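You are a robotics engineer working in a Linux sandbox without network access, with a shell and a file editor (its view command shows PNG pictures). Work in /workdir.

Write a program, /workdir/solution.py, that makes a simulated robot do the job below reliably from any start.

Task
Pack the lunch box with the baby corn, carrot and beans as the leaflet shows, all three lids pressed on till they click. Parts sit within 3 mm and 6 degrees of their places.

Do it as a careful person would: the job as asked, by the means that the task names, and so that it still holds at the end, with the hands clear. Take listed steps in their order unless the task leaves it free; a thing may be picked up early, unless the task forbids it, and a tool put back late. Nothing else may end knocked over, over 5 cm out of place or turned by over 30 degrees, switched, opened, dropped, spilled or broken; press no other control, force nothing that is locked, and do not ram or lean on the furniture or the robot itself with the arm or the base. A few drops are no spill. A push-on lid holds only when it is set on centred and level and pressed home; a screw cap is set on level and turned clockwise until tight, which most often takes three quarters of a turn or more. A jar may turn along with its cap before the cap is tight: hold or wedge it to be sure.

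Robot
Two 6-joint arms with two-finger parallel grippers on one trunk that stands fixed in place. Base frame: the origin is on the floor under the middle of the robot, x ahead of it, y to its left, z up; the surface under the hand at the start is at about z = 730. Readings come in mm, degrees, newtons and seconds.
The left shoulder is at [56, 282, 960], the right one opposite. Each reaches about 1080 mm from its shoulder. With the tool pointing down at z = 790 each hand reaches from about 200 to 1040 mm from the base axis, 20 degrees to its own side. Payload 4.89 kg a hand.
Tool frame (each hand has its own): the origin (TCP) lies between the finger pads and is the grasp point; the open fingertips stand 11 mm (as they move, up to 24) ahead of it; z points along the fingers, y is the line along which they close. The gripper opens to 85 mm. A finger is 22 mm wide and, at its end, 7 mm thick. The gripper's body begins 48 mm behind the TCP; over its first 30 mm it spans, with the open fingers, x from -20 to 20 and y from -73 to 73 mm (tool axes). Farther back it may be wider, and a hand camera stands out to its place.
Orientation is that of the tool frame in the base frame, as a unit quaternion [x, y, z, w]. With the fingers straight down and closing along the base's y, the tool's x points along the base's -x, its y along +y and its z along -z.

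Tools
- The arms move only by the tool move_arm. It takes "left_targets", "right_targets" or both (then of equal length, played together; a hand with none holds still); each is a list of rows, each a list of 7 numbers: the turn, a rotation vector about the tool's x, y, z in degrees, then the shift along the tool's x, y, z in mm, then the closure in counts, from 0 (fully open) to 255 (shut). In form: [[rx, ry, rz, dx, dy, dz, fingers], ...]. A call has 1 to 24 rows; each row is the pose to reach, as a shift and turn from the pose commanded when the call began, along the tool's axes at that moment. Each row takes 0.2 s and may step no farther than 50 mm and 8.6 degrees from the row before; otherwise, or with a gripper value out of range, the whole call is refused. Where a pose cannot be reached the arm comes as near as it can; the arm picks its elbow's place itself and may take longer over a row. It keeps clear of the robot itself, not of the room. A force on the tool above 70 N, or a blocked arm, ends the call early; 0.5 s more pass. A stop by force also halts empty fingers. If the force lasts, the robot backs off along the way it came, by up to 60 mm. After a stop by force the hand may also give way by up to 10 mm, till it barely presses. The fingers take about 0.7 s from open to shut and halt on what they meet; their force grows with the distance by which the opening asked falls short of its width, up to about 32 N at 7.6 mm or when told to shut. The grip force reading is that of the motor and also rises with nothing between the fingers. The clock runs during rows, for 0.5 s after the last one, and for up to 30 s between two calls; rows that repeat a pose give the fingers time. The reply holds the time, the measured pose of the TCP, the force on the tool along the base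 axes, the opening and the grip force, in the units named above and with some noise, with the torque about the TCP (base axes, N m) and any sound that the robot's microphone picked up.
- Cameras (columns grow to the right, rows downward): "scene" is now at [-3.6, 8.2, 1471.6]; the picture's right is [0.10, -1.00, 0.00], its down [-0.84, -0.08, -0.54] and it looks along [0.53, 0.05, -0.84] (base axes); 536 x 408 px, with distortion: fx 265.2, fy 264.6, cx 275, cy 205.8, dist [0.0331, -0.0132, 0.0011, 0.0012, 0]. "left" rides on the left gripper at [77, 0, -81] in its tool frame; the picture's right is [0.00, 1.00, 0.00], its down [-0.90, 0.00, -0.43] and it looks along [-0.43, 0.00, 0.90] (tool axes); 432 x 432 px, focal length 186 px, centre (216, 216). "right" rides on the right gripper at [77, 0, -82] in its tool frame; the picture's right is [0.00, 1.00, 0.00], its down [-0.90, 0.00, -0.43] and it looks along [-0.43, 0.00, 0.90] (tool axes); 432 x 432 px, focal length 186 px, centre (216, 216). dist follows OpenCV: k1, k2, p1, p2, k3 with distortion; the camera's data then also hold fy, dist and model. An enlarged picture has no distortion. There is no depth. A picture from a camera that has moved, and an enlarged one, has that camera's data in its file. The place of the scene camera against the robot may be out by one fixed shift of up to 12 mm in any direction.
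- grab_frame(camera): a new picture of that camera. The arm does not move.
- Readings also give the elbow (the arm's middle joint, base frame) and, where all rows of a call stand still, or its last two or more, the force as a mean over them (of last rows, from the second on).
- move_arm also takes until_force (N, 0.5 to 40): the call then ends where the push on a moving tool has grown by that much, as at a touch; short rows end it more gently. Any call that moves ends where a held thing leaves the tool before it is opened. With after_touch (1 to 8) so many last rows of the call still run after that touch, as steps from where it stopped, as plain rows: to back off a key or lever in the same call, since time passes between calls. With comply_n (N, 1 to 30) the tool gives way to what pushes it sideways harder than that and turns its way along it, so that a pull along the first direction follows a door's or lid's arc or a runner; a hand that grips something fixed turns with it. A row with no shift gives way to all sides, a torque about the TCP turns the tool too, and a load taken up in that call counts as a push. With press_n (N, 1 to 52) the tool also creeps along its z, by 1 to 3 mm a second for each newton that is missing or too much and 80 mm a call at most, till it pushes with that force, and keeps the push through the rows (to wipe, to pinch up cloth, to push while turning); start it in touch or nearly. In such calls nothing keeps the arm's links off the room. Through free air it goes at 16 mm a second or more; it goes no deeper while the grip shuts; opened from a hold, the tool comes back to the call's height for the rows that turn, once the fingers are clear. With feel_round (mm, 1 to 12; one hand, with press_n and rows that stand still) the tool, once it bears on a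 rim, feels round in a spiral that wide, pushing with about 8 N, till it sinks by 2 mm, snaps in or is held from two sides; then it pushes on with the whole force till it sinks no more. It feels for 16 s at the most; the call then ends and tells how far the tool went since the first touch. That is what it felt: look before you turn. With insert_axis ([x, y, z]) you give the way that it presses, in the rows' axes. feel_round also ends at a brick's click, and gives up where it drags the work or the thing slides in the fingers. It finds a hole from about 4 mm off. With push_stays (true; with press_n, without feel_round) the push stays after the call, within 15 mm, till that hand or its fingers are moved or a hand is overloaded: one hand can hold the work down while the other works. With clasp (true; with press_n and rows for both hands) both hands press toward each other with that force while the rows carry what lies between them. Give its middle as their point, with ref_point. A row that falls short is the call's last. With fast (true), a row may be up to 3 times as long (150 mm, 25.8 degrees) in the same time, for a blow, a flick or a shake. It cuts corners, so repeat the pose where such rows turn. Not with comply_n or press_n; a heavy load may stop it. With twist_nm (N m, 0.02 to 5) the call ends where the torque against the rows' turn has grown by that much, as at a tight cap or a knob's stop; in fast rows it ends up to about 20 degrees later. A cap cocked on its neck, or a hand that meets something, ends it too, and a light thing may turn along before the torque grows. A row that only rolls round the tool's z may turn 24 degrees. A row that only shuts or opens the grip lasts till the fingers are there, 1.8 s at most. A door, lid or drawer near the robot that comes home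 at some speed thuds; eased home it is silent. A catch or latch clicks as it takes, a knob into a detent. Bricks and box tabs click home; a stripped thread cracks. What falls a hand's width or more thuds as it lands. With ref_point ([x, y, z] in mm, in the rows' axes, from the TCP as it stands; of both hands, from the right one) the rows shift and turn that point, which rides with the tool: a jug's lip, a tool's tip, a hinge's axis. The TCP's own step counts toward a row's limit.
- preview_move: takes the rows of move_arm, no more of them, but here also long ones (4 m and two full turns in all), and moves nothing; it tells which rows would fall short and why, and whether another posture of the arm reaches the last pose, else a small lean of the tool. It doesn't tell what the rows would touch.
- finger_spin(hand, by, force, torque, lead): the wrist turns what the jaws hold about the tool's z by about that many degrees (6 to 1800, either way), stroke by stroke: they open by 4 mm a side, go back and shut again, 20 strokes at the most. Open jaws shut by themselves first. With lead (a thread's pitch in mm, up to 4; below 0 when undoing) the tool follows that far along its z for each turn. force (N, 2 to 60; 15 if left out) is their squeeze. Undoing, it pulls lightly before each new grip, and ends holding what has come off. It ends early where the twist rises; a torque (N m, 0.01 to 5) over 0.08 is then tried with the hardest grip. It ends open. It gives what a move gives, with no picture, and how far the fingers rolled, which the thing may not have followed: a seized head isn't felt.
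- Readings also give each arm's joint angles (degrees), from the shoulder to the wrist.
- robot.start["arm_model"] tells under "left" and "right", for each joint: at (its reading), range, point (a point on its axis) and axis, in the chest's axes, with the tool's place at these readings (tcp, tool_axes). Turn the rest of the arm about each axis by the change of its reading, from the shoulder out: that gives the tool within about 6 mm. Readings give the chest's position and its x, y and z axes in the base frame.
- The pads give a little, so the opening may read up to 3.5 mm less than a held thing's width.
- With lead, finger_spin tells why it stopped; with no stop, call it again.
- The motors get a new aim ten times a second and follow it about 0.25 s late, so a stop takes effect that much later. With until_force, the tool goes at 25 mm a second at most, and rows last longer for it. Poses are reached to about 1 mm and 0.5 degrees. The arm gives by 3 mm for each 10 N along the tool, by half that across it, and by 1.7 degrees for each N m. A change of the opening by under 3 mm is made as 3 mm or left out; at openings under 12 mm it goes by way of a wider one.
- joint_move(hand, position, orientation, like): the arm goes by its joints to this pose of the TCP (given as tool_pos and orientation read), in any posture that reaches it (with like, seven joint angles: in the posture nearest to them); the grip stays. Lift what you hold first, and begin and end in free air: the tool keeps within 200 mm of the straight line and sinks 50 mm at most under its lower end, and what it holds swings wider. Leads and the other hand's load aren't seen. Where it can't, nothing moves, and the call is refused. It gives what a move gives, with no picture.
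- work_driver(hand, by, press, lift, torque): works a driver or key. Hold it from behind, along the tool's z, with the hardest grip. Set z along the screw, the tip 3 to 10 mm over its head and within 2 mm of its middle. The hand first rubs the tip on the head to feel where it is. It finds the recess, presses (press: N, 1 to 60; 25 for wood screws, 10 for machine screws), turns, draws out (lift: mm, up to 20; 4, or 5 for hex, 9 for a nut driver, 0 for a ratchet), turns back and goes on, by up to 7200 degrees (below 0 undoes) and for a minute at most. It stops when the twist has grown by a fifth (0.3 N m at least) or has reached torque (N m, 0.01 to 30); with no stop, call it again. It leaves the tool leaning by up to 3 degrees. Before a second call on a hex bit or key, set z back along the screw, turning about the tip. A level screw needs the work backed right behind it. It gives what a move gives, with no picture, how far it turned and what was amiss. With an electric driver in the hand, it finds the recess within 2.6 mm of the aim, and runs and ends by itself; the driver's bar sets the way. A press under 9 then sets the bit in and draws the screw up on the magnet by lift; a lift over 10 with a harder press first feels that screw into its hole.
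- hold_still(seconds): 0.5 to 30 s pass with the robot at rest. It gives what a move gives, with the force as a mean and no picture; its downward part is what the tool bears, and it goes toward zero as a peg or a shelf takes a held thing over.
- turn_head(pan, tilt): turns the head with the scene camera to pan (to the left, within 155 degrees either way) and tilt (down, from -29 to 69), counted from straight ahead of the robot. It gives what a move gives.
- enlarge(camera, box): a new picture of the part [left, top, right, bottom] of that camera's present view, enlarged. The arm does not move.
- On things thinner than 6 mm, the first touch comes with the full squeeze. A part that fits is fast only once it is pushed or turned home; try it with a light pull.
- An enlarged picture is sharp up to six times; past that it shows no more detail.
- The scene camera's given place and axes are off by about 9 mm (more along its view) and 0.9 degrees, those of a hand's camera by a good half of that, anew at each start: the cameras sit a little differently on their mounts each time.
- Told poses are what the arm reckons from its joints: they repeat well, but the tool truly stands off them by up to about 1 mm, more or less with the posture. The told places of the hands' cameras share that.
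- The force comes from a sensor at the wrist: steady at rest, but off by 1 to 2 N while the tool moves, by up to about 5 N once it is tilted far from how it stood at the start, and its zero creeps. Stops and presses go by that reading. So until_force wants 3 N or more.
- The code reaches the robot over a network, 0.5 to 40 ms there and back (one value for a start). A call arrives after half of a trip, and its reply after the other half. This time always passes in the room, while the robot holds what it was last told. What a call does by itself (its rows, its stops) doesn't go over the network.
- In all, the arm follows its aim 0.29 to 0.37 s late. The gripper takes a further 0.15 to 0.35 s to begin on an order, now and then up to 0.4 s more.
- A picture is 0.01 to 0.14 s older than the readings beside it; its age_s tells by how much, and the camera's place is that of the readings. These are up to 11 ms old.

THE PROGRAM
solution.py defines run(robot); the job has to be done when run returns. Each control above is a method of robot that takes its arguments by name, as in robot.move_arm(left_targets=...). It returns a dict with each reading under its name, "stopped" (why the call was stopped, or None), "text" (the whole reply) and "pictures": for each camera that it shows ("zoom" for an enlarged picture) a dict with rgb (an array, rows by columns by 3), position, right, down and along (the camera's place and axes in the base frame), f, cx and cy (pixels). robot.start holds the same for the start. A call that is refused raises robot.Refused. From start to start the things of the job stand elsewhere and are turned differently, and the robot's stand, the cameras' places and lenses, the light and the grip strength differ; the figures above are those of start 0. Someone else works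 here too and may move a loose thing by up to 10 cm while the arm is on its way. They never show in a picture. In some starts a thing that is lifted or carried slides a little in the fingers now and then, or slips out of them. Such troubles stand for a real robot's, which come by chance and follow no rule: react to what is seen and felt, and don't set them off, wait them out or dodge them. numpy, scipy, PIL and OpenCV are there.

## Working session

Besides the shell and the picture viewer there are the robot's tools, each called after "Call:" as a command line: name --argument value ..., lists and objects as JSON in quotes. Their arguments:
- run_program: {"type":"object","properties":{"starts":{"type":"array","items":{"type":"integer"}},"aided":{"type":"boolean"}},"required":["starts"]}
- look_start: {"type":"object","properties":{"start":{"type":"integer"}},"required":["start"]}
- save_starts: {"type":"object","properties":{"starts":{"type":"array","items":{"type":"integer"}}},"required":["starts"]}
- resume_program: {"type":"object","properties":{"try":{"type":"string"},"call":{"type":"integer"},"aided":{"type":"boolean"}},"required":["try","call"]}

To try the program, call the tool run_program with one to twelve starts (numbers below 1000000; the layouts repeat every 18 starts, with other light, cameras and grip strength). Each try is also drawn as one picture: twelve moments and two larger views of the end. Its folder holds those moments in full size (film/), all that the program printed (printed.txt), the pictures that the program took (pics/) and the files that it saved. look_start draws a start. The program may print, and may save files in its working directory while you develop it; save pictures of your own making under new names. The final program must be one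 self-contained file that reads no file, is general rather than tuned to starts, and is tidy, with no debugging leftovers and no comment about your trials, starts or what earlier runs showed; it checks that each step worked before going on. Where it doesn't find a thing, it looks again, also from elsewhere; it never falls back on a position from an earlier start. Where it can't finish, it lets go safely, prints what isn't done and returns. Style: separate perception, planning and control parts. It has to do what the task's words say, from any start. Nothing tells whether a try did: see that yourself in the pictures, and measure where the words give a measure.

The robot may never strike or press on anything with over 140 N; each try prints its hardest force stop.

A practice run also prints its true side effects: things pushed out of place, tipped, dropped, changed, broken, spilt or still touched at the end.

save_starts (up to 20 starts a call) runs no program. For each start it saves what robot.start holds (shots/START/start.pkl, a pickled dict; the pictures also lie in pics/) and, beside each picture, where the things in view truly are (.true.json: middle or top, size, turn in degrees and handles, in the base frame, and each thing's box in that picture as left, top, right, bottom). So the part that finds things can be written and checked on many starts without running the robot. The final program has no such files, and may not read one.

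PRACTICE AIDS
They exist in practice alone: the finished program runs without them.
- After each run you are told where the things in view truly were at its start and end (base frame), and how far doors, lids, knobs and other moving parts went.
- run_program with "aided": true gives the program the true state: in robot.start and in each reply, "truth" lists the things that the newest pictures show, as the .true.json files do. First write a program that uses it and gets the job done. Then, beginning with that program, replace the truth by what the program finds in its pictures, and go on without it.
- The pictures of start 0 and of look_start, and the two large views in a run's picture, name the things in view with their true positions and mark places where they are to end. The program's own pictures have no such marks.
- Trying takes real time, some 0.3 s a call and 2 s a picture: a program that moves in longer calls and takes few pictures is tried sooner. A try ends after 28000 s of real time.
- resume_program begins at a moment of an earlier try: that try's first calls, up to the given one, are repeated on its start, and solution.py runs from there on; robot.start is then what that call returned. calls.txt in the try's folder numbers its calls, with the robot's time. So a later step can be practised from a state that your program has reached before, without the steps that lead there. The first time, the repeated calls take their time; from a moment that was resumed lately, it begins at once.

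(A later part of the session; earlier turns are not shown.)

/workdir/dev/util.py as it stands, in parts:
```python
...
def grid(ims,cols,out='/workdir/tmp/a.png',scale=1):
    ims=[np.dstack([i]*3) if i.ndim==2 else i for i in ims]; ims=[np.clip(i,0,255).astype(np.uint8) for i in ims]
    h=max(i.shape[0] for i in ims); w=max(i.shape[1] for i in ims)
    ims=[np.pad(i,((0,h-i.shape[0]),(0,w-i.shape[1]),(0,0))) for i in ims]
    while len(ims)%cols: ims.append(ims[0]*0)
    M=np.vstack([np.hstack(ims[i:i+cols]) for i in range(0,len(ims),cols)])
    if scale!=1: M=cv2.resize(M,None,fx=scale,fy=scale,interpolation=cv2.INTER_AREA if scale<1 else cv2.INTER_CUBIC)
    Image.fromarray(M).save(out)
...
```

```bash
cd /workdir && cat devlib.py exp4.py exp5.py exp6.py dev/fine.py
```

```text
import numpy as np, pickle, os
from scipy.spatial.transform import Rotation as Rot, Slerp
R0=np.diag([-1.,1,-1])
def down(yaw=0,pitch=0,roll=0):
    return Rot.from_euler('z',yaw,degrees=True).as_matrix()@R0@Rot.from_euler('YX',[pitch,roll],degrees=True).as_matrix()
class Dev:
    def __init__(s,robot):
        s.r=robot; s.last=robot.start; s.log=[]
        s.cmd={h:s.pose(h) for h in ('left','right')}
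        s.g={'left':0,'right':0}
    def pose(s,h,rep=None):
        rep=rep or s.last
        return np.array(rep[h+'_tool_pos'],float),Rot.from_quat(rep[h+'_orientation']).as_matrix()
    def go(s,h,p=None,R=None,g=None,step=40,hold=0,**kw):
        if p is not None and kw.pop('sync',True):
            R=s.cmd[h][1] if R is None else R; s.cmd[h]=s.pose(h)
        p0,Ra=s.cmd[h]
        p=p0 if p is None else np.array(p,float); R=Ra if R is None else R
        if g is not None: s.g[h]=g
        rv=Rot.from_matrix(Ra.T@R).as_rotvec(degrees=True)
        n=int(max(1,np.ceil(np.linalg.norm(p-p0)/step),np.ceil(np.linalg.norm(rv)/8)))
        P=[(p0+(p-p0)*k/n,Ra@Rot.from_rotvec(rv*k/n,degrees=True).as_matrix()) for k in range(1,n+1)]
        P+=[P[-1]]*hold
        while P:
            ch,P=P[:24],P[24:]
            pc,Rc=s.cmd[h]
            rows=[[*map(float,Rot.from_matrix(Rc.T@b).as_rotvec(degrees=True)),*map(float,Rc.T@(a-pc)),s.g[h]] for a,b in ch]
            s.last=s.r.move_arm(**{h+'_targets':rows},**kw)
            s.cmd[h]=ch[-1]
            if s.last['stopped'] or 'out of reach' in s.last['text']:
                if 'row\'s line' in (s.last['stopped'] or ''): s.cmd[h]=(np.r_[ch[-1][0][:2],s.pose(h)[0][2]],ch[-1][1]); s.last['stopped']='touch'; break
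                print('STOP',s.last['stopped'],[l for l in s.last['text'].split('\n') if 'reach' in l]); s.cmd[h]=s.pose(h); break
        return s.last
    def err(s,h):
        p,R=s.pose(h); pc,Rc=s.cmd[h]
        return np.round(p-pc,2),np.round(Rot.from_matrix(R@Rc.T).as_rotvec(degrees=True),2)
    def pic(s,h,tag,box=None):
        rep=s.r.grab_frame(camera=h) if box is None else s.r.enlarge(camera=h,box=box)
        pic=list(rep['pictures'].values())[0]
        s.log.append(dict(tag=tag,hand=h,pic=pic,rep={k:v for k,v in rep.items() if k!='pictures'},last={k:v for k,v in s.last.items() if k!='pictures'}))
        return pic
    def save(s,name='log.pkl'):
        pickle.dump(s.log,open(name,'wb'))
    def aim(s,target,R,dist,pix=(216,150)):
        """TCP such that target is seen at pix at given distance"""
        right=np.array([0,1,0.]);dn=np.array([-.903,0,-.43]);al=np.array([-.43,0,.903])
        d=al+right*(pix[0]-216)/185.5+dn*(pix[1]-216)/185.5; d/=np.linalg.norm(d)
        return np.array(target)-R@(np.array([77,0,-81.5])+d*dist)
def G(w): return int(round(255*(1-w/85.2)))
def show(D,h,tag):
    l=D.last; ex=[x for x in l['text'].split('\n') if not x.startswith(('left_','right_','chest','head','clock','stopped')) and 'allow' not in x]
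    print(tag,l['clock'],l[h+'_tool_pos'],'F',l[h+'_ft_force'],'w',l[h+'_gripper_width'],l[h+'_gripper_force'],l['stopped'],ex)
def settle(D,h,p,R,n=3,tol=.15):
    for i in range(n):
        pm,Rm=D.pose(h); e=np.array(p)-pm; dR=R@Rm.T
        if np.abs(e).max()<tol and np.degrees(Rot.from_matrix(dR).magnitude())<.15: break
        D.go(h,D.cmd[h][0]+e,dR@D.cmd[h][1])
        print('   settle',np.round(D.pose(h)[0]-p,2),np.round(Rot.from_matrix(D.pose(h)[1]@R.T).as_rotvec(degrees=True),2))
def run(robot):
    D=Dev(robot); h='right'; T0=robot.start['truth']
    def truth(h,name,near):
        D.pic(h,'t'); t=min([t for t in D.log[-1]['rep']['truth'] if t['name']==name],key=lambda t:np.linalg.norm(np.array(t['centre'][:2])-near)); return t['centre'],t['yaw'],t['tilt']
    rng=np.random.default_rng(0); rec=[]
    D.go('left',[450,450,1050])
    D.go(h,[500,-50,900],down(0))
    for i in range(80):
        s=[1,3,10,40][i//20]
        D.go(h,np.array([500,-50,900])+rng.uniform(-s,s,3)/2,down(*(rng.uniform(-1,1,3)*(i%20>=12)))); rec.append((D.cmd[h],D.pose(h)))
    pickle.dump(rec,open('rec.pkl','wb'))
    for y0,y1 in((55,20),(-95,-30)):
        D.go(h,[597,y0,830],down(90),g=G(20)); D.go(h,[597,y0,786]); D.go(h,g=255); D.go(h,[597,y0,840]); D.go(h,[473.2,y1,838],down(0))
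        D.go(h,[473.2,y1,785],step=3,until_force=5); show(D,h,'ins'); D.go(h,g=G(12)); D.go(h,[473.2,y1,850])
    D.go(h,[450,-350,1000]); h='left'
    places={'baby corn cob':([88.2,53.4,70.9],7,3),'carrot baton':([28.4,.4,14.4],6,0),'trimmed bean':([-20.6,-45.1,-32.8],5,2.5)}
    for name,(ys,r,below) in places.items():
        for k,t in enumerate([t for t in T0 if t['name']==name]):
            c=np.array(t['centre']); yaw=t['yaw']; tilt=t['tilt'] if 5<t['tilt']<30 else 0
            if 'corn' not in name: yaw=(yaw+90)%180-90
            elif yaw>160: yaw-=360
            pitch=tilt*np.sign(np.sin(np.radians(yaw)))
            R=down(yaw,pitch); p=c-R[:,2]*(24-below)
            D.go(h,[*p[:2],850],down(yaw/2),g=G(2*r+10));D.go(h,p-R[:,2]*40,R); D.go(h,p,R,step=10); show(D,h,'at'); D.go(h,g=G(2*r-4)); show(D,h,'grip')
            D.go(h,[*p[:2],850]); D.go(h,None,down(yaw/2)); y=ys[k]-20
            D.go(h,[473.2,y,850],down(0)); held=truth(h,name,[473,y])
            z=(788 if ys[k]>80 else 778) if k<2 else 746+2*r+1.5
            D.go(h,[473.2,y,z+24],step=10); low=truth(h,name,[473,y]); D.go(h,g=G(2*r+3)); show(D,h,'open'); D.go(h,[473.2,y,850])
            print('RESULT',name,'aim',y,'held',held,'low',low,'end',truth(h,name,[473,y]))
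    D.go(h,[540,-20,880],g=0,hold=2); D.pic(h,'after',[96,20,336,260]); print([(t['centre'],t['yaw'],t['tilt']) for t in D.log[-1]['rep']['truth']])
    for z,y in((805,85),(795,88),(785,86),(777,84),(770,82)):
        D.go(h,[473,130,860],g=255); D.go(h,[473,130,z]); D.go(h,[473,y,z],step=4); show(D,h,'push'); D.go(h,[473,130,z]); D.go(h,[473,130,860]); print('PUSH',truth(h,'divider',[473,20]))
    D.save()
def run(robot):
    D=Dev(robot); h='right'
    def truth(name,near=(473,-20)):
        D.pic(h,'t'); T=[t for t in D.log[-1]['rep']['truth'] if t['name']==name]
        if not T: return None
        t=min(T,key=lambda t:np.linalg.norm(np.array(t['centre'][:2])-near)); print('   T',name,t['centre'],t['yaw'],t['tilt'])
    def probe(tag,p,z0,z1,offs,name):
        for o in offs:
            D.go(h,[p[0]+o[0],p[1]+o[1],z0]); D.go(h,[p[0]+o[0],p[1]+o[1],z1],step=1.5,until_force=4); D.go(h,hold=1); show(D,h,f'{tag}{o}'); truth(name)
            if o is not offs[-1]: D.go(h,[*D.cmd[h][0][:2],z0])
    def press(tag,Fs):
        for F in Fs:
            D.go(h,hold=5,press_n=F); show(D,h,f'{tag} press{F}'); D.cmd[h]=(D.pose(h)[0],D.cmd[h][1])
    D.go('left',[450,450,1050])
    D.go(h,[597,55,830],down(90),g=G(20)); D.go(h,[597,55,786]); D.go(h,g=255); D.go(h,[597,55,840]); D.go(h,[473.2,20,838],down(0))
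    probe('div',[473.2,20],835,785,[(3,0),(2,0),(0,3),(0,2),(0,1.3),(1.3,0),(0,0)],'divider'); D.go(h,g=G(12)); D.go(h,[473.2,20,850])
    R=down(90)@Rot.from_euler('x',0,degrees=True).as_matrix(); R=Rot.from_euler('y',-24,degrees=True).as_matrix()@down(90)
    c=np.array([319,-265,748]); p=c-R[:,2]*22
    D.go(h,[400,-265,850],down(90),g=G(55)); D.go(h,p-R[:,2]*40,R); D.go(h,p,step=10); show(D,h,'pot'); D.go(h,g=G(34)); show(D,h,'grip'); D.go(h,p+[0,0,40]); D.go(h,[400,-200,850],down(90)); D.go(h,[473.2,-98,840]); truth('sauce pot')
    probe('pot',[473.2,-98],826,775,[(0,0)],'sauce pot'); D.go(h,g=G(46)); D.go(h,[473.2,-98,850],g=G(46)); truth('sauce pot')
    D.go(h,[449.4,-344.4,850],g=G(55)); D.go(h,[449.4,-344.4,770]); D.go(h,g=255); show(D,h,'grip'); D.go(h,[449.4,-344.4,840]); D.go(h,[473.2,-98,840]); truth('sauce pot lid')
    probe('plid',[473.2,-98],818,788,[(3,0),(2,0),(1,0),(0,0)],'sauce pot lid'); press('plid',(8,15,25,35,48)); truth('sauce pot lid'); D.go(h,g=G(46)); D.go(h,[473.2,-98,850]); truth('sauce pot lid')
    D.go(h,[646,-342,850],down(6.7),g=G(45)); D.go(h,[646,-342.5,776]); D.go(h,g=255); show(D,h,'grip'); D.go(h,[646,-342,850]); D.go(h,[473.2,-20,850],down(90)); truth('lunch box lid')
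    probe('lid',[473.2,-20],826,810,[(3,0),(2,0),(1,0),(0,0)],'lunch box lid'); press('lid',(8,15,25,35,48)); truth('lunch box lid'); D.go(h,g=G(40)); D.go(h,[473.2,-20,880]); truth('lunch box lid')
    for x,dx in((405,4.7),(365,-4.7)):
        D.go(h,[x,-295,860],g=G(20)); D.go(h,[x,-295,775.5]); D.go(h,g=255); show(D,h,'grip'); D.go(h,[x,-295,850]); D.go(h,[473.2+dx,-20,850]); truth('short chopstick')
        D.go(h,[473.2+dx,-20,827]); show(D,h,'chop'); truth('short chopstick',(473+dx,-20)); D.go(h,g=G(12.5)); D.go(h,[473.2+dx,-20,870]); truth('short chopstick',(473+dx,-20))
    D.go(h,[506.2,-294.8,860],g=G(50)); D.go(h,[506.2,-294.8,768]); D.go(h,g=255); show(D,h,'grip'); D.go(h,[506.2,-294.8,850]); D.go(h,[473.2,-20,850]); D.pic(h,'c')
    probe('cover',[473.2,-20],833,810,[(3,0),(2,0),(1,0),(0,0)],'lunch box lid'); press('cover',(8,15,25,35,48)); D.go(h,g=G(46)); D.go(h,[473.2,-20,880]); D.go(h,[540,-20,900],down(0),g=0); D.pic(h,'end')
    D.save()
def run(robot):
    D=Dev(robot); h='right'
    sc=robot.start['pictures']['scene']
    def look(name,near):
        out=[]
        for cam in ('left','right'):
            rep=robot.grab_frame(camera=cam)
            out=[t for t in rep['truth'] if t['name']==name]
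            if out: return min(out,key=lambda t:np.linalg.norm(np.array(t['centre'][:2])-near))
        print('no',name,[t['name'] for t in rep['truth']])
    def truth(name,near=(423,-20)):
        t=look(name,near)
        if t: print('   T',name,t['centre'],t['yaw'],t['tilt'])
        return t
    def box():
        t=truth('lunch box'); return np.array(t['centre'][:2] if t else [423.,-20])
    def under():
        p0=D.pose(h)[0]; R=down(90,0,-60); D.go(h,[600,-80,1000],down(0)); D.go(h,[600,-80,1000],down(0,0,-70)); p,R=D.pose(h); c=p+R[:,2]*25
        for Rl in (down(-90,-80),down(-60,-80)):
            D.go('left',D.aim(c,Rl,200),Rl,hold=2); D.pic('left','under',[116,50,316,250]); D.pic('left','under',[180,114,252,186]); D.pic('left','under',[266,114,338,186])
        D.go('left',[450,200,950],down(-90,-25)); D.go(h,[600,-80,1000],down(0)); D.go(h,p0,down(90)); D.save()
    def feel(tag,p,z0,z1,name,F):
        D.go(h,[*p,z0]); D.go(h,[*p,z1],step=1.5,until_force=4); show(D,h,tag+' touch'); truth(name,p)
        D.go(h,hold=3,press_n=F,feel_round=3); show(D,h,tag+' feel'); truth(name,p); box(); D.go(h,hold=2); show(D,h,'after')
    def leave(w):
        D.go(h,g=G(w)); show(D,h,'open'); D.go(h,D.cmd[h][0]+[0,0,60],sync=False); show(D,h,'up60')
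    def take(p,z,w,R=down(90)):
        D.go(h,[*p,850],R,g=G(w)); D.go(h,[*p,z+15]); D.go(h,[*p,z],step=4,until_force=5); D.go(h,g=255); D.go(h,[*p,850])
    D.go('left',[450,200,950],down(-90,-25))
    take([547,55],786,20); D.go(h,[423,20,838],down(0)); b=box()
    feel('div',b+[1.5,41.5],835,785,'divider',8); feel('div',D.pose(h)[0][:2],D.pose(h)[0][2]+1,785,'divider',8); leave(12)
    take([329,-138],774,55); D.go(h,[423,-98,840]); b=box(); D.go(h,[*(b+[0,-78]),826]); D.pic(h,'pot'); D.pic(h,'pot',[116,180,316,380]); D.go(h,[*(b+[0,-78]),775],step=3,until_force=4); show(D,h,'pot'); leave(46); t=truth('sauce pot',(423,-98))
    take([403,-270],770,55); under(); D.go(h,[423,-98,840]); feel('plid',np.array(t['centre'][:2])+[2,0],818,788,'sauce pot lid',45); leave(46); truth('sauce pot lid',(423,-98))
    take([588,-378],776,45,down(67)); under(); D.go(h,[423,-20,850],down(90)); b=box(); feel('lid',b+[2,1.5],826,810,'lunch box lid',45); leave(40); truth('lunch box lid')
    take([456,-295],768,50); under(); D.go(h,[423,-20,850],down(90)); b=box(); feel('cover',b+[1.5,1.5],833,810,'chopstick cover',30); leave(46); print(truth('chopstick cover'))
    D.go(h,g=255); b=box(); D.go(h,[*b,850]); D.go(h,[*b,820],step=2,until_force=5); show(D,h,'top'); D.go(h,hold=8,press_n=48); show(D,h,'press'); leave(0); truth('chopstick cover')
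    D.save()
FULL_OPENING=85.2
def run(robot):
    a=Arm(robot,'right'); Arm(robot,'left').move(frame(480,440,1030)); G=frame(473,-20,880,90); a.move(G,width=0,rest=2)
    def e(): return np.round(coords(a.pose)-coords(G),2)
    for name,i,st in(('x',0,.15),('y',1,.15),('yaw',3,.1)):
        o=[]
        for k in range(12):
            c=coords(G); c[i]+=k*st; g=frame(*c); a.play([raised(g,3),g]); o.append(e()[[0,1,3]].tolist())
        print(name,o)
    o=[]
    for k in range(12):
        c=coords(G); c[0]+=k*.15; g=frame(*c); a.play([raised(g,3)]); a.play([g]); o.append(e()[[0,1,3]].tolist())
    print('x 2 calls',o)
    o=[]
    for k in range(8): a.play([G@frame(20,20,20,5)]); a.play([G,G]); o.append(e()[:4].tolist())
    print('repeat',o); o=[]
    for k in range(12): a.play([raised(G,-1.5*k)]); o.append(e()[:4].tolist())
    print('down',o)
    G=frame(480,-170,775,90); a.move(raised(G,80),G)
    try: a.play([raised(G,-1.5*k) for k in range(1,14)],until_force=3.5)
    except Setback as x: print('SB')
    print(a.reply['stopped'],e(),a.reading('ft_force')); z=e()[2]
    for d in(-1,-2,-3,-4,5): a.play([raised(G,z+d)]); print(d,e(),a.reading('ft_force'))
    a.move(raised(G,80)); r=robot.preview_move(right_targets=[[0,0,0,0,300,0,255],[0,0,0,0,400,0,255]]); print({k:v for k,v in r.items()})
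    r=robot.preview_move(right_targets=[[0,0,100,0,30,0,255]]); print(r['text']); r=robot.preview_move(right_targets=[[0,0,-170,0,30,0,255]]); print(r['text'])
```

```bash
cd /workdir && ls -la tmp pics | head -60; cat runs/010_start0/printed.txt | cut -c1-220 | head -120; nproc; free -g
```

```text
pics:
total 8
drwxr-xr-x 2 agent agent 4096 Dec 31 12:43 .
drwxr-xr-x 9 agent agent 4096 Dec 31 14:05 ..

tmp:
total 16276
drwxr-xr-x 2 agent agent    4096 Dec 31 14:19 .
drwxr-xr-x 9 agent agent    4096 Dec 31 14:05 ..
-rw-r--r-- 1 agent agent 2314748 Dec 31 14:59 a.png
-rw-r--r-- 1 agent agent  793632 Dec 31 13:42 b.png
-rw-r--r-- 1 agent agent    3001 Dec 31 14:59 cal.pkl
-rw-r--r-- 1 agent agent  626867 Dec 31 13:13 leaf1.png
-rw-r--r-- 1 agent agent  725930 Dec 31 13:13 leaf10.png
-rw-r--r-- 1 agent agent  611727 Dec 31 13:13 leaf11.png
-rw-r--r-- 1 agent agent  646628 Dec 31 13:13 leaf12.png
-rw-r--r-- 1 agent agent  693619 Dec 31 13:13 leaf2.png
-rw-r--r-- 1 agent agent  761895 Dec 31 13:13 leaf3.png
-rw-r--r-- 1 agent agent  804811 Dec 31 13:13 leaf4.png
-rw-r--r-- 1 agent agent  800282 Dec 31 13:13 leaf5.png
-rw-r--r-- 1 agent agent  783087 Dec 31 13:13 leaf6.png
-rw-r--r-- 1 agent agent  791342 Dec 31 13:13 leaf7.png
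-rw-r--r-- 1 agent agent  775585 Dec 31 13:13 leaf8.png
-rw-r--r-- 1 agent agent  735347 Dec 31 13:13 leaf9.png
-rw-r--r-- 1 agent agent 2308710 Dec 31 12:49 s0.png
-rw-r--r-- 1 agent agent 2439910 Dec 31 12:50 s1.png
div(3, 0) 15.0 [476.5, 20.5, 830.0] F [-0.5, -0.3, 1.1] w 3.6 27.9 None []
   T divider [476.0, 21.0, 801.0] -90.0 0
div(2, 0) 19.6 [475.2, 20.4, 830.4] F [-0.6, -0.1, 0.9] w 3.6 27.9 None []
   T divider [475.0, 21.0, 801.0] -90.0 0
div(0, 3) 25.4 [473.0, 23.4, 819.8] F [0.0, 0.1, 1.3] w 3.6 27.7 None []
   T divider [472.0, 24.0, 791.0] -90.0 0
div(0, 2) 31.5 [473.1, 22.3, 819.4] F [-0.5, 0.0, 0.9] w 3.6 27.4 None []
   T divider [473.0, 22.0, 791.0] -90.0 0
div(0, 1.3) 37.7 [473.4, 21.1, 818.5] F [-0.4, 0.3, 1.1] w 3.6 27.9 None []
   T divider [473.0, 21.0, 790.0] -90.0 0
div(1.3, 0) 42.2 [474.5, 20.4, 829.8] F [0.2, 0.3, 0.1] w 3.6 27.9 None []
   T divider [474.0, 20.0, 801.0] -90.0 0
div(0, 0) 52.8 [472.7, 20.4, 790.3] F [-1.0, 0.1, 1.5] w 3.6 27.9 None []
   T divider [472.0, 21.0, 762.0] -90.0 0
STOP None ["right hand out of reach, approached as far as the arm can: row 3 (row 3: the arm would meet the robot's body; short by 16.0 mm and 3.0 degrees)"]
STOP None ["right hand out of reach, approached as far as the arm can: row 1 (row 1: the arm would meet the robot's body; short by 10.0 mm and 0.0 degrees)"]
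pot 61.0 [334.5, -264.9, 821.9] F [-1.4, 1.1, 1.3] w 55.2 0.2 None ["right hand out of reach, approached as far as the arm can: row 1 (row 1: the arm would meet the robot's body; short by 10.0 mm and 0.0 degrees)"]
grip 62.2 [334.5, -264.9, 821.9] F [-1.6, 0.8, 1.4] w 34.0 0.0 None []
STOP None ["right hand out of reach, approached as far as the arm can: row 1 (row 1: the arm would meet the robot's body; short by 28.0 mm and 0.0 degrees)"]
   T sauce pot [319.0, -265.0, 748.0] -138.0 24
pot(0, 0) 75.7 [474.3, -98.1, 780.9] F [-1.2, -0.2, 1.5] w 34.0 0.0 None []
   T sauce pot [319.0, -265.0, 748.0] -138.0 24
   T sauce pot [319.0, -265.0, 748.0] -138.0 24
grip 83.2 [448.5, -344.7, 771.9] F [-3.3, -0.1, 6.8] w 40.8 31.4 None []
   T sauce pot lid [474.0, -98.0, 816.0] 179.0 0
plid(3, 0) 93.0 [477.2, -98.3, 787.5] F [0.0, 0.0, 0.9] w 40.8 32.1 None []
   T sauce pot lid [477.0, -98.0, 764.0] 179.0 0
plid(2, 0) 100.4 [476.0, -98.4, 787.7] F [-0.2, -0.5, 0.8] w 40.8 31.8 None []
   T sauce pot lid [476.0, -98.0, 764.0] 179.0 0
plid(1, 0) 107.8 [475.4, -98.5, 787.7] F [-0.1, 0.0, 1.0] w 40.8 31.9 None []
   T sauce pot lid [475.0, -98.0, 764.0] 179.0 0
plid(0, 0) 115.3 [474.2, -98.5, 787.8] F [0.2, 0.6, 0.8] w 40.8 31.7 None []
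   T sauce pot lid [474.0, -98.0, 764.0] 179.0 0
plid press8 117.2 [474.5, -98.6, 780.5] F [-2.0, -0.9, 7.9] w 40.8 31.6 None []
plid press15 119.0 [474.5, -98.5, 780.3] F [-3.7, -1.8, 16.6] w 40.8 31.4 None []
plid press25 120.9 [474.5, -98.5, 780.2] F [-5.6, -2.9, 24.5] w 40.8 32.2 None []
plid press35 122.8 [474.6, -98.5, 780.1] F [-5.9, -4.2, 36.6] w 40.8 32.3 None []
plid press48 124.6 [474.7, -98.4, 780.0] F [-7.6, -5.3, 46.8] w 40.8 31.5 None []
   T sauce pot lid [475.0, -97.0, 756.0] 179.0 1
   T sauce pot lid [474.0, -97.0, 752.0] 179.0 0
STOP stopped in row 2 (right hand): the force on the tool passed its limit at 85 N (the readings are from after the stop); the commanded pose is now the measured one []
grip 133.4 [645.0, -343.5, 774.6] F [-2.2, 0.6, 10.2] w 28.8 31.6 None ['stops so far: 1, the hardest at 85 N']
   T lunch box lid [472.0, -18.0, 827.0] 90.0 0
lid(3, 0) 141.4 [476.4, -20.2, 818.7] F [0.3, 0.2, 2.1] w 28.8 32.3 None ['stops so far: 1, the hardest at 85 N']
   T lunch box lid [476.0, -18.0, 796.0] 90.0 0
lid(2, 0) 146.2 [475.2, -20.2, 818.9] F [0.5, 0.4, 0.7] w 28.8 31.7 None ['stops so far: 1, the hardest at 85 N']
   T lunch box lid [475.0, -19.0, 796.0] 90.0 0
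lid(1, 0) 151.0 [474.8, -20.3, 818.2] F [-0.1, 0.2, 0.8] w 28.8 31.8 None ['stops so far: 1, the hardest at 85 N']
   T lunch box lid [474.0, -19.0, 796.0] 90.0 0
lid(0, 0) 156.2 [473.0, -20.2, 817.2] F [0.2, 0.8, -0.4] w 28.8 32.0 None ['stops so far: 1, the hardest at 85 N']
   T lunch box lid [473.0, -18.0, 795.0] 90.0 0
lid press8 158.1 [473.6, -19.9, 814.8] F [-1.1, -0.7, 5.9] w 28.8 31.5 None ['stops so far: 1, the hardest at 85 N']
lid press15 159.9 [473.5, -19.8, 814.7] F [-0.4, -1.7, 12.8] w 28.8 31.3 None ['stops so far: 1, the hardest at 85 N']
lid press25 161.8 [473.8, -19.8, 814.6] F [-2.2, -1.0, 24.5] w 28.8 32.1 None ['stops so far: 1, the hardest at 85 N']
lid press35 163.7 [473.6, -19.6, 813.6] F [-6.7, -5.4, 35.4] w 28.8 32.0 None ['heard: snap', 'stops so far: 1, the hardest at 85 N']
lid press48 165.5 [473.8, -19.3, 813.6] F [-5.9, -6.0, 46.7] w 28.8 31.3 None ['stops so far: 1, the hardest at 85 N']
   T lunch box lid [474.0, -18.0, 791.0] 90.0 0
   T lunch box lid [474.0, -18.0, 792.0] 90.0 0
STOP stopped in row 3 (right hand): the force on the tool passed its limit at 123 N (the readings are from after the stop); the commanded pose is now the measured one []
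grip 173.8 [404.4, -295.7, 766.3] F [0.7, 0.6, 0.9] w 6.0 30.4 None ['stops so far: 2, the hardest at 123 N']
   T short chopstick [478.0, -19.0, 837.0] -90.0 0
chop 178.2 [478.1, -20.4, 826.4] F [-0.4, 0.1, 2.0] w 6.0 30.6 None ['stops so far: 2, the hardest at 123 N']
   T short chopstick [478.0, -20.0, 814.0] -90.0 0
   T short chopstick [477.0, -20.0, 795.0] -90.0 0
grip 186.0 [364.6, -294.9, 775.7] F [0.1, -0.2, 1.4] w 6.5 30.7 None ['stops so far: 2, the hardest at 123 N']
   T short chopstick [477.0, -20.0, 795.0] -90.0 0
chop 190.2 [468.9, -19.9, 827.0] F [-0.3, 0.4, 1.3] w 6.5 30.9 None ['stops so far: 2, the hardest at 123 N']
   T short chopstick [469.0, -20.0, 805.0] -90.0 0
   T short chopstick [468.0, -20.0, 795.0] -90.0 0
grip 197.3 [506.4, -294.7, 767.5] F [-0.3, 0.0, 0.9] w 35.5 31.9 None ['stops so far: 2, the hardest at 123 N']
cover(3, 0) 204.6 [476.5, -19.8, 827.6] F [0.2, 0.1, 1.4] w 35.5 32.0 None ['stops so far: 2, the hardest at 123 N']
   T lunch box lid [474.0, -18.0, 792.0] 90.0 0
cover(2, 0) 209.3 [475.5, -19.8, 827.8] F [0.2, 0.2, 1.6] w 35.5 31.6 None ['stops so far: 2, the hardest at 123 N']
   T lunch box lid [474.0, -18.0, 792.0] 90.0 0
cover(1, 0) 214.1 [474.6, -19.8, 827.6] F [-0.2, 0.0, 2.0] w 35.5 32.1 None ['stops so far: 2, the hardest at 123 N']
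   T lunch box lid [474.0, -18.0, 792.0] 90.0 0
cover(0, 0) 218.8 [473.6, -19.5, 827.4] F [0.6, -0.2, 2.2] w 35.5 32.0 None ['stops so far: 2, the hardest at 123 N']
   T lunch box lid [474.0, -18.0, 792.0] 90.0 0
cover press8 220.7 [474.2, -20.1, 825.2] F [-0.8, -1.3, 5.3] w 35.5 32.1 None ['stops so far: 2, the hardest at 123 N']
cover press15 222.6 [474.3, -19.8, 821.8] F [-0.4, -2.0, 14.8] w 35.5 31.7 None ['stops so far: 2, the hardest at 123 N']
cover press25 224.4 [474.4, -19.5, 821.7] F [-2.4, -3.4, 26.7] w 35.5 32.0 None ['stops so far: 2, the hardest at 123 N']
cover press35 226.3 [474.6, -19.1, 820.8] F [-4.6, -4.9, 35.3] w 35.5 32.1 None ['stops so far: 2, the hardest at 123 N']
cover press48 228.2 [474.9, -18.7, 813.0] F [-7.3, -3.9, 46.8] w 35.5 31.3 None ['stops so far: 2, the hardest at 123 N']
2
               total        used        free      shared  buff/cache   available
Mem:               3           0           3           0           0           3
Swap:              0           0           0
```

```bash
cd /workdir && cat runs/013_start4/printed.txt | cut -c1-330 | head -80; ls runs/013_start4 runs/013_start4/*| head -80
```

```text
no lunch box ['divider', 'divider', 'baby corn cob', 'carrot baton', 'trimmed bean', 'baby corn cob', 'carrot baton', 'trimmed bean', 'baby corn cob', 'carrot baton', 'trimmed bean', 'sauce pot', 'short chopstick', 'short chopstick', 'sauce pot lid', 'lunch box lid']
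div touch 16.5 [425.1, 21.2, 829.3] F [-0.1, 0.2, 1.6] w 3.7 26.8 touch []
   T divider [426.0, 22.0, 802.0] -90.0 0
STOP stopped in row 4 (right hand): it sank and bears again, or is held from two sides; the commanded pose is now the measured one []
div feel 26.8 [422.5, 18.2, 822.7] F [0.1, -0.6, 0.9] w 3.7 26.4 stopped in row 4 (right hand): it sank and bears again, or is held from two sides; the commanded pose is now the measured one ['the right tool went since the first touch: [-2.4, -3.3, -6.3]']
   T divider [425.0, 19.0, 795.0] -89.0 7
no lunch box ['divider', 'divider', 'baby corn cob', 'carrot baton', 'trimmed bean', 'baby corn cob', 'carrot baton', 'trimmed bean', 'baby corn cob', 'carrot baton', 'trimmed bean', 'sauce pot', 'short chopstick', 'short chopstick', 'sauce pot lid', 'lunch box lid']
after 28.0 [422.5, 18.3, 822.7] F [0.3, -0.4, 0.4] w 3.7 26.4 None []
div touch 30.1 [422.5, 18.3, 822.6] F [-0.3, -0.3, 1.0] w 3.7 26.7 touch []
   T divider [425.0, 19.0, 795.0] -89.0 7
STOP stopped in row 4 (right hand): it sank and bears again, or is held from two sides; the commanded pose is now the measured one []
div feel 39.8 [426.1, 21.9, 818.3] F [-1.4, -0.2, 1.8] w 3.7 26.7 stopped in row 4 (right hand): it sank and bears again, or is held from two sides; the commanded pose is now the measured one ['the right tool went since the first touch: [3.6, 3.1, -4.3]']
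   T divider [430.0, 22.0, 792.0] -89.0 13
no lunch box ['divider', 'divider', 'baby corn cob', 'carrot baton', 'trimmed bean', 'baby corn cob', 'carrot baton', 'trimmed bean', 'baby corn cob', 'carrot baton', 'trimmed bean', 'sauce pot', 'short chopstick', 'short chopstick', 'sauce pot lid', 'lunch box lid']
after 41.0 [426.1, 22.0, 818.5] F [-1.9, -0.2, 2.0] w 3.7 26.9 None []
open 42.2 [426.2, 21.4, 817.4] F [-0.4, -0.3, 0.5] w 12.0 0.1 None []
up60 43.2 [426.0, 21.5, 878.1] F [0.0, 0.2, -0.2] w 12.0 0.0 None []
no lunch box ['divider', 'divider', 'baby corn cob', 'carrot baton', 'trimmed bean', 'baby corn cob', 'carrot baton', 'trimmed bean', 'baby corn cob', 'carrot baton', 'trimmed bean', 'sauce pot', 'short chopstick', 'short chopstick', 'sauce pot lid', 'lunch box lid']
pot 57.8 [422.9, -97.8, 774.8] F [0.2, -0.1, 1.0] w 0.0 24.5 None []
open 59.4 [422.8, -97.8, 774.5] F [-0.2, -0.3, -0.2] w 47.6 0.1 None []
up60 61.1 [422.7, -97.8, 834.6] F [0.5, -0.3, 0.2] w 46.5 0.0 None []
   T sauce pot [331.0, -54.0, 753.0] -79.0 0
STOP stopped in row 2 (right hand): the held thing left the tool; the commanded pose is now the measured one []
plid touch 93.0 [332.8, -53.7, 787.8] F [0.3, -0.1, 0.8] w 0.0 25.1 None []
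   T sauce pot lid [403.0, -270.0, 748.0] -90.0 0
plid feel 111.7 [336.2, -54.3, 768.3] F [-0.8, 4.4, 8.4] w 0.0 21.1 None ['the right tool went since the first touch: [3.5, -0.7, 0.0]']
   T sauce pot lid [403.0, -270.0, 748.0] -90.0 0
no lunch box ['divider', 'divider', 'baby corn cob', 'carrot baton', 'trimmed bean', 'baby corn cob', 'carrot baton', 'trimmed bean', 'baby corn cob', 'carrot baton', 'trimmed bean', 'sauce pot', 'short chopstick', 'short chopstick', 'sauce pot lid', 'lunch box lid']
after 112.9 [336.2, -54.4, 768.3] F [-0.8, 4.1, 8.2] w 0.0 21.5 None []
open 119.0 [336.0, -54.5, 770.6] F [-2.0, 0.1, 6.7] w 20.0 0.1 None []
up60 120.0 [335.8, -56.0, 825.6] F [-0.4, 0.0, -0.1] w 20.0 0.3 None []
   T sauce pot lid [403.0, -270.0, 748.0] -90.0 0
no lunch box ['divider', 'divider', 'baby corn cob', 'carrot baton', 'trimmed bean', 'baby corn cob', 'carrot baton', 'trimmed bean', 'baby corn cob', 'carrot baton', 'trimmed bean', 'sauce pot', 'short chopstick', 'short chopstick', 'sauce pot lid', 'lunch box lid']
lid touch 150.7 [425.0, -18.6, 809.8] F [0.4, -0.2, 0.7] w 0.0 23.2 None []
   T lunch box lid [588.0, -378.0, 752.0] -113.0 0
lid feel 170.7 [417.6, -19.5, 769.3] F [-2.1, -4.5, 8.2] w 0.0 23.0 None ['the right tool went since the first touch: [-7.5, -0.9, 0.0]']
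   T lunch box lid [588.0, -378.0, 752.0] -113.0 0
no lunch box ['divider', 'divider', 'baby corn cob', 'carrot baton', 'trimmed bean', 'baby corn cob', 'carrot baton', 'trimmed bean', 'baby corn cob', 'carrot baton', 'trimmed bean', 'sauce pot', 'short chopstick', 'short chopstick', 'sauce pot lid', 'lunch box lid']
after 172.0 [417.6, -19.4, 769.3] F [-2.3, -4.5, 8.2] w 0.0 23.2 None []
open 173.8 [417.9, -19.3, 769.4] F [0.4, -0.4, 1.0] w 40.0 0.0 None []
up60 175.0 [417.8, -18.8, 827.4] F [0.4, -0.1, 0.0] w 40.0 0.0 None []
   T lunch box lid [588.0, -378.0, 752.0] -113.0 0
no lunch box ['divider', 'divider', 'baby corn cob', 'carrot baton', 'trimmed bean', 'baby corn cob', 'carrot baton', 'trimmed bean', 'baby corn cob', 'carrot baton', 'trimmed bean', 'sauce pot', 'short chopstick', 'short chopstick', 'sauce pot lid', 'lunch box lid']
cover touch 207.0 [424.6, -18.6, 810.8] F [0.4, -1.3, 3.8] w 35.6 30.8 None []
no chopstick cover ['divider', 'divider', 'baby corn cob', 'carrot baton', 'trimmed bean', 'baby corn cob', 'carrot baton', 'trimmed bean', 'baby corn cob', 'carrot baton', 'trimmed bean', 'sauce pot', 'short chopstick', 'short chopstick', 'sauce pot lid', 'lunch box lid']
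STOP stopped in row 4 (right hand): it sank and bears again, or is held from two sides; the commanded pose is now the measured one []
cover feel 211.8 [424.3, -18.9, 804.5] F [-0.9, -0.7, 1.6] w 35.6 30.4 stopped in row 4 (right hand): it sank and bears again, or is held from two sides; the commanded pose is now the measured one ['the right tool went since the first touch: [-0.5, -0.8, -5.8]']
no chopstick cover ['divider', 'divider', 'baby corn cob', 'carrot baton', 'trimmed bean', 'baby corn cob', 'carrot baton', 'trimmed bean', 'baby corn cob', 'carrot baton', 'trimmed bean', 'sauce pot', 'short chopstick', 'short chopstick', 'sauce pot lid', 'lunch box lid']
no lunch box ['divider', 'divider', 'baby corn cob', 'carrot baton', 'trimmed bean', 'baby corn cob', 'carrot baton', 'trimmed bean', 'baby corn cob', 'carrot baton', 'trimmed bean', 'sauce pot', 'short chopstick', 'short chopstick', 'sauce pot lid', 'lunch box lid']
after 213.1 [424.2, -18.8, 804.6] F [-0.5, -0.4, 0.7] w 35.6 30.5 None []
open 214.3 [424.2, -18.8, 804.6] F [-0.5, -0.5, 0.4] w 45.5 0.1 None []
up60 215.3 [424.7, -19.3, 864.7] F [0.7, -0.5, 0.4] w 45.5 0.1 None []
no chopstick cover ['divider', 'divider', 'baby corn cob', 'carrot baton', 'trimmed bean', 'baby corn cob', 'carrot baton', 'trimmed bean', 'baby corn cob', 'carrot baton', 'trimmed bean', 'sauce pot', 'short chopstick', 'short chopstick', 'sauce pot lid', 'lunch box lid']
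None
no lunch box ['divider', 'divider', 'baby corn cob', 'carrot baton', 'trimmed bean', 'baby corn cob', 'carrot baton', 'trimmed bean', 'baby corn cob', 'carrot baton', 'trimmed bean', 'sauce pot', 'short chopstick', 'short chopstick', 'sauce pot lid', 'lunch box lid']
top 221.2 [423.3, -19.9, 820.4] F [-0.1, -0.2, 0.9] w 0.0 22.0 None []
press 223.7 [423.7, -19.6, 817.4] F [-6.1, -9.8, 46.3] w 0.0 21.1 None []
open 224.5 [423.9, -19.4, 817.4] F [-5.6, -9.3, 46.4] w 0.0 20.9 None []
up60 225.5 [423.3, -20.4, 858.7] F [-0.3, -0.5, -0.3] w 0.0 21.7 None []
no chopstick cover ['divider', 'divider', 'baby corn cob', 'carrot baton', 'trimmed bean', 'baby corn cob', 'carrot baton', 'trimmed bean', 'baby corn cob', 'carrot baton', 'trimmed bean', 'sauce pot', 'short chopstick', 'short chopstick', 'sauce pot lid', 'lunch box lid']
runs/013_start4/calls.txt
runs/013_start4/film.png
runs/013_start4/log.pkl
runs/013_start4/printed.txt
runs/013_start4/solution.py

runs/013_start4:
calls.txt
film
film.png
log.pkl
pics
printed.txt
solution.py

runs/013_start4/film:
00_0s.png
01_14s.png
02_40s.png
03_52s.png
04_64s.png
05_78s.png
06_112s.png
07_126s.png
08_144s.png
09_181s.png
10_203s.png
11_226s.png

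runs/013_start4/pics:
000_left.json
000_left.png
000_right.json
000_right.png
000_scene.json
000_scene.png
010_left.json
010_left.png
011_right.json
011_right.png
014_left.json
014_left.png
017_left.json
017_left.png
018_left.json
018_left.png
019_right.json
019_right.png
023_left.json
023_left.png
026_left.json
026_left.png
027_left.json
027_left.png
028_right.json
028_right.png
040_left.json
040_left.png
041_right.json
041_right.png
043_right.json
043_right.png
044_zoom.json
044_zoom.png
049_left.json
049_left.png
060_zoom.json
060_zoom.png
061_zoom.json
061_zoom.png
062_zoom.json
062_zoom.png
065_zoom.json
065_zoom.png
066_zoom.json
066_zoom.png
067_zoom.json
067_zoom.png
076_left.json
076_left.png
```

```bash
cd /workdir && sed -n 48,60p runs/013_start4/calls.txt | cut -c1-330; echo ...; sed -n 84,100p runs/013_start4/calls.txt | cut -c1-330
```

```text
48 70.8 s move_arm
49 73.2 s move_arm
50 75.7 s move_arm
51 75.7 s enlarge
52 75.7 s enlarge
53 75.7 s enlarge
54 77.7 s move_arm
55 77.7 s enlarge
56 77.7 s enlarge
57 77.7 s enlarge
58 79.9 s move_arm
59 82.4 s move_arm
60 85.4 s move_arm
...
84 136.7 s move_arm
85 136.7 s enlarge
86 136.7 s enlarge
87 136.8 s enlarge
88 139.0 s move_arm
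89 141.4 s move_arm
90 144.4 s move_arm
91 147.1 s move_arm
92 147.1 s grab_frame
93 147.1 s grab_frame
94 147.9 s move_arm
95 150.7 s move_arm
96 150.7 s grab_frame
97 170.7 s move_arm
98 170.7 s grab_frame
99 170.7 s grab_frame
100 170.8 s grab_frame
```

```bash
cd /workdir/dev && python -c "
from util import *
ims=[np.array(Image.open(f'/workdir/tmp/leaf{i}.png').convert('RGB')) for i in range(1,13)]
print(ims[0].shape); grid(ims,4,scale=.42)"
```

```text
(880, 960, 3)
```

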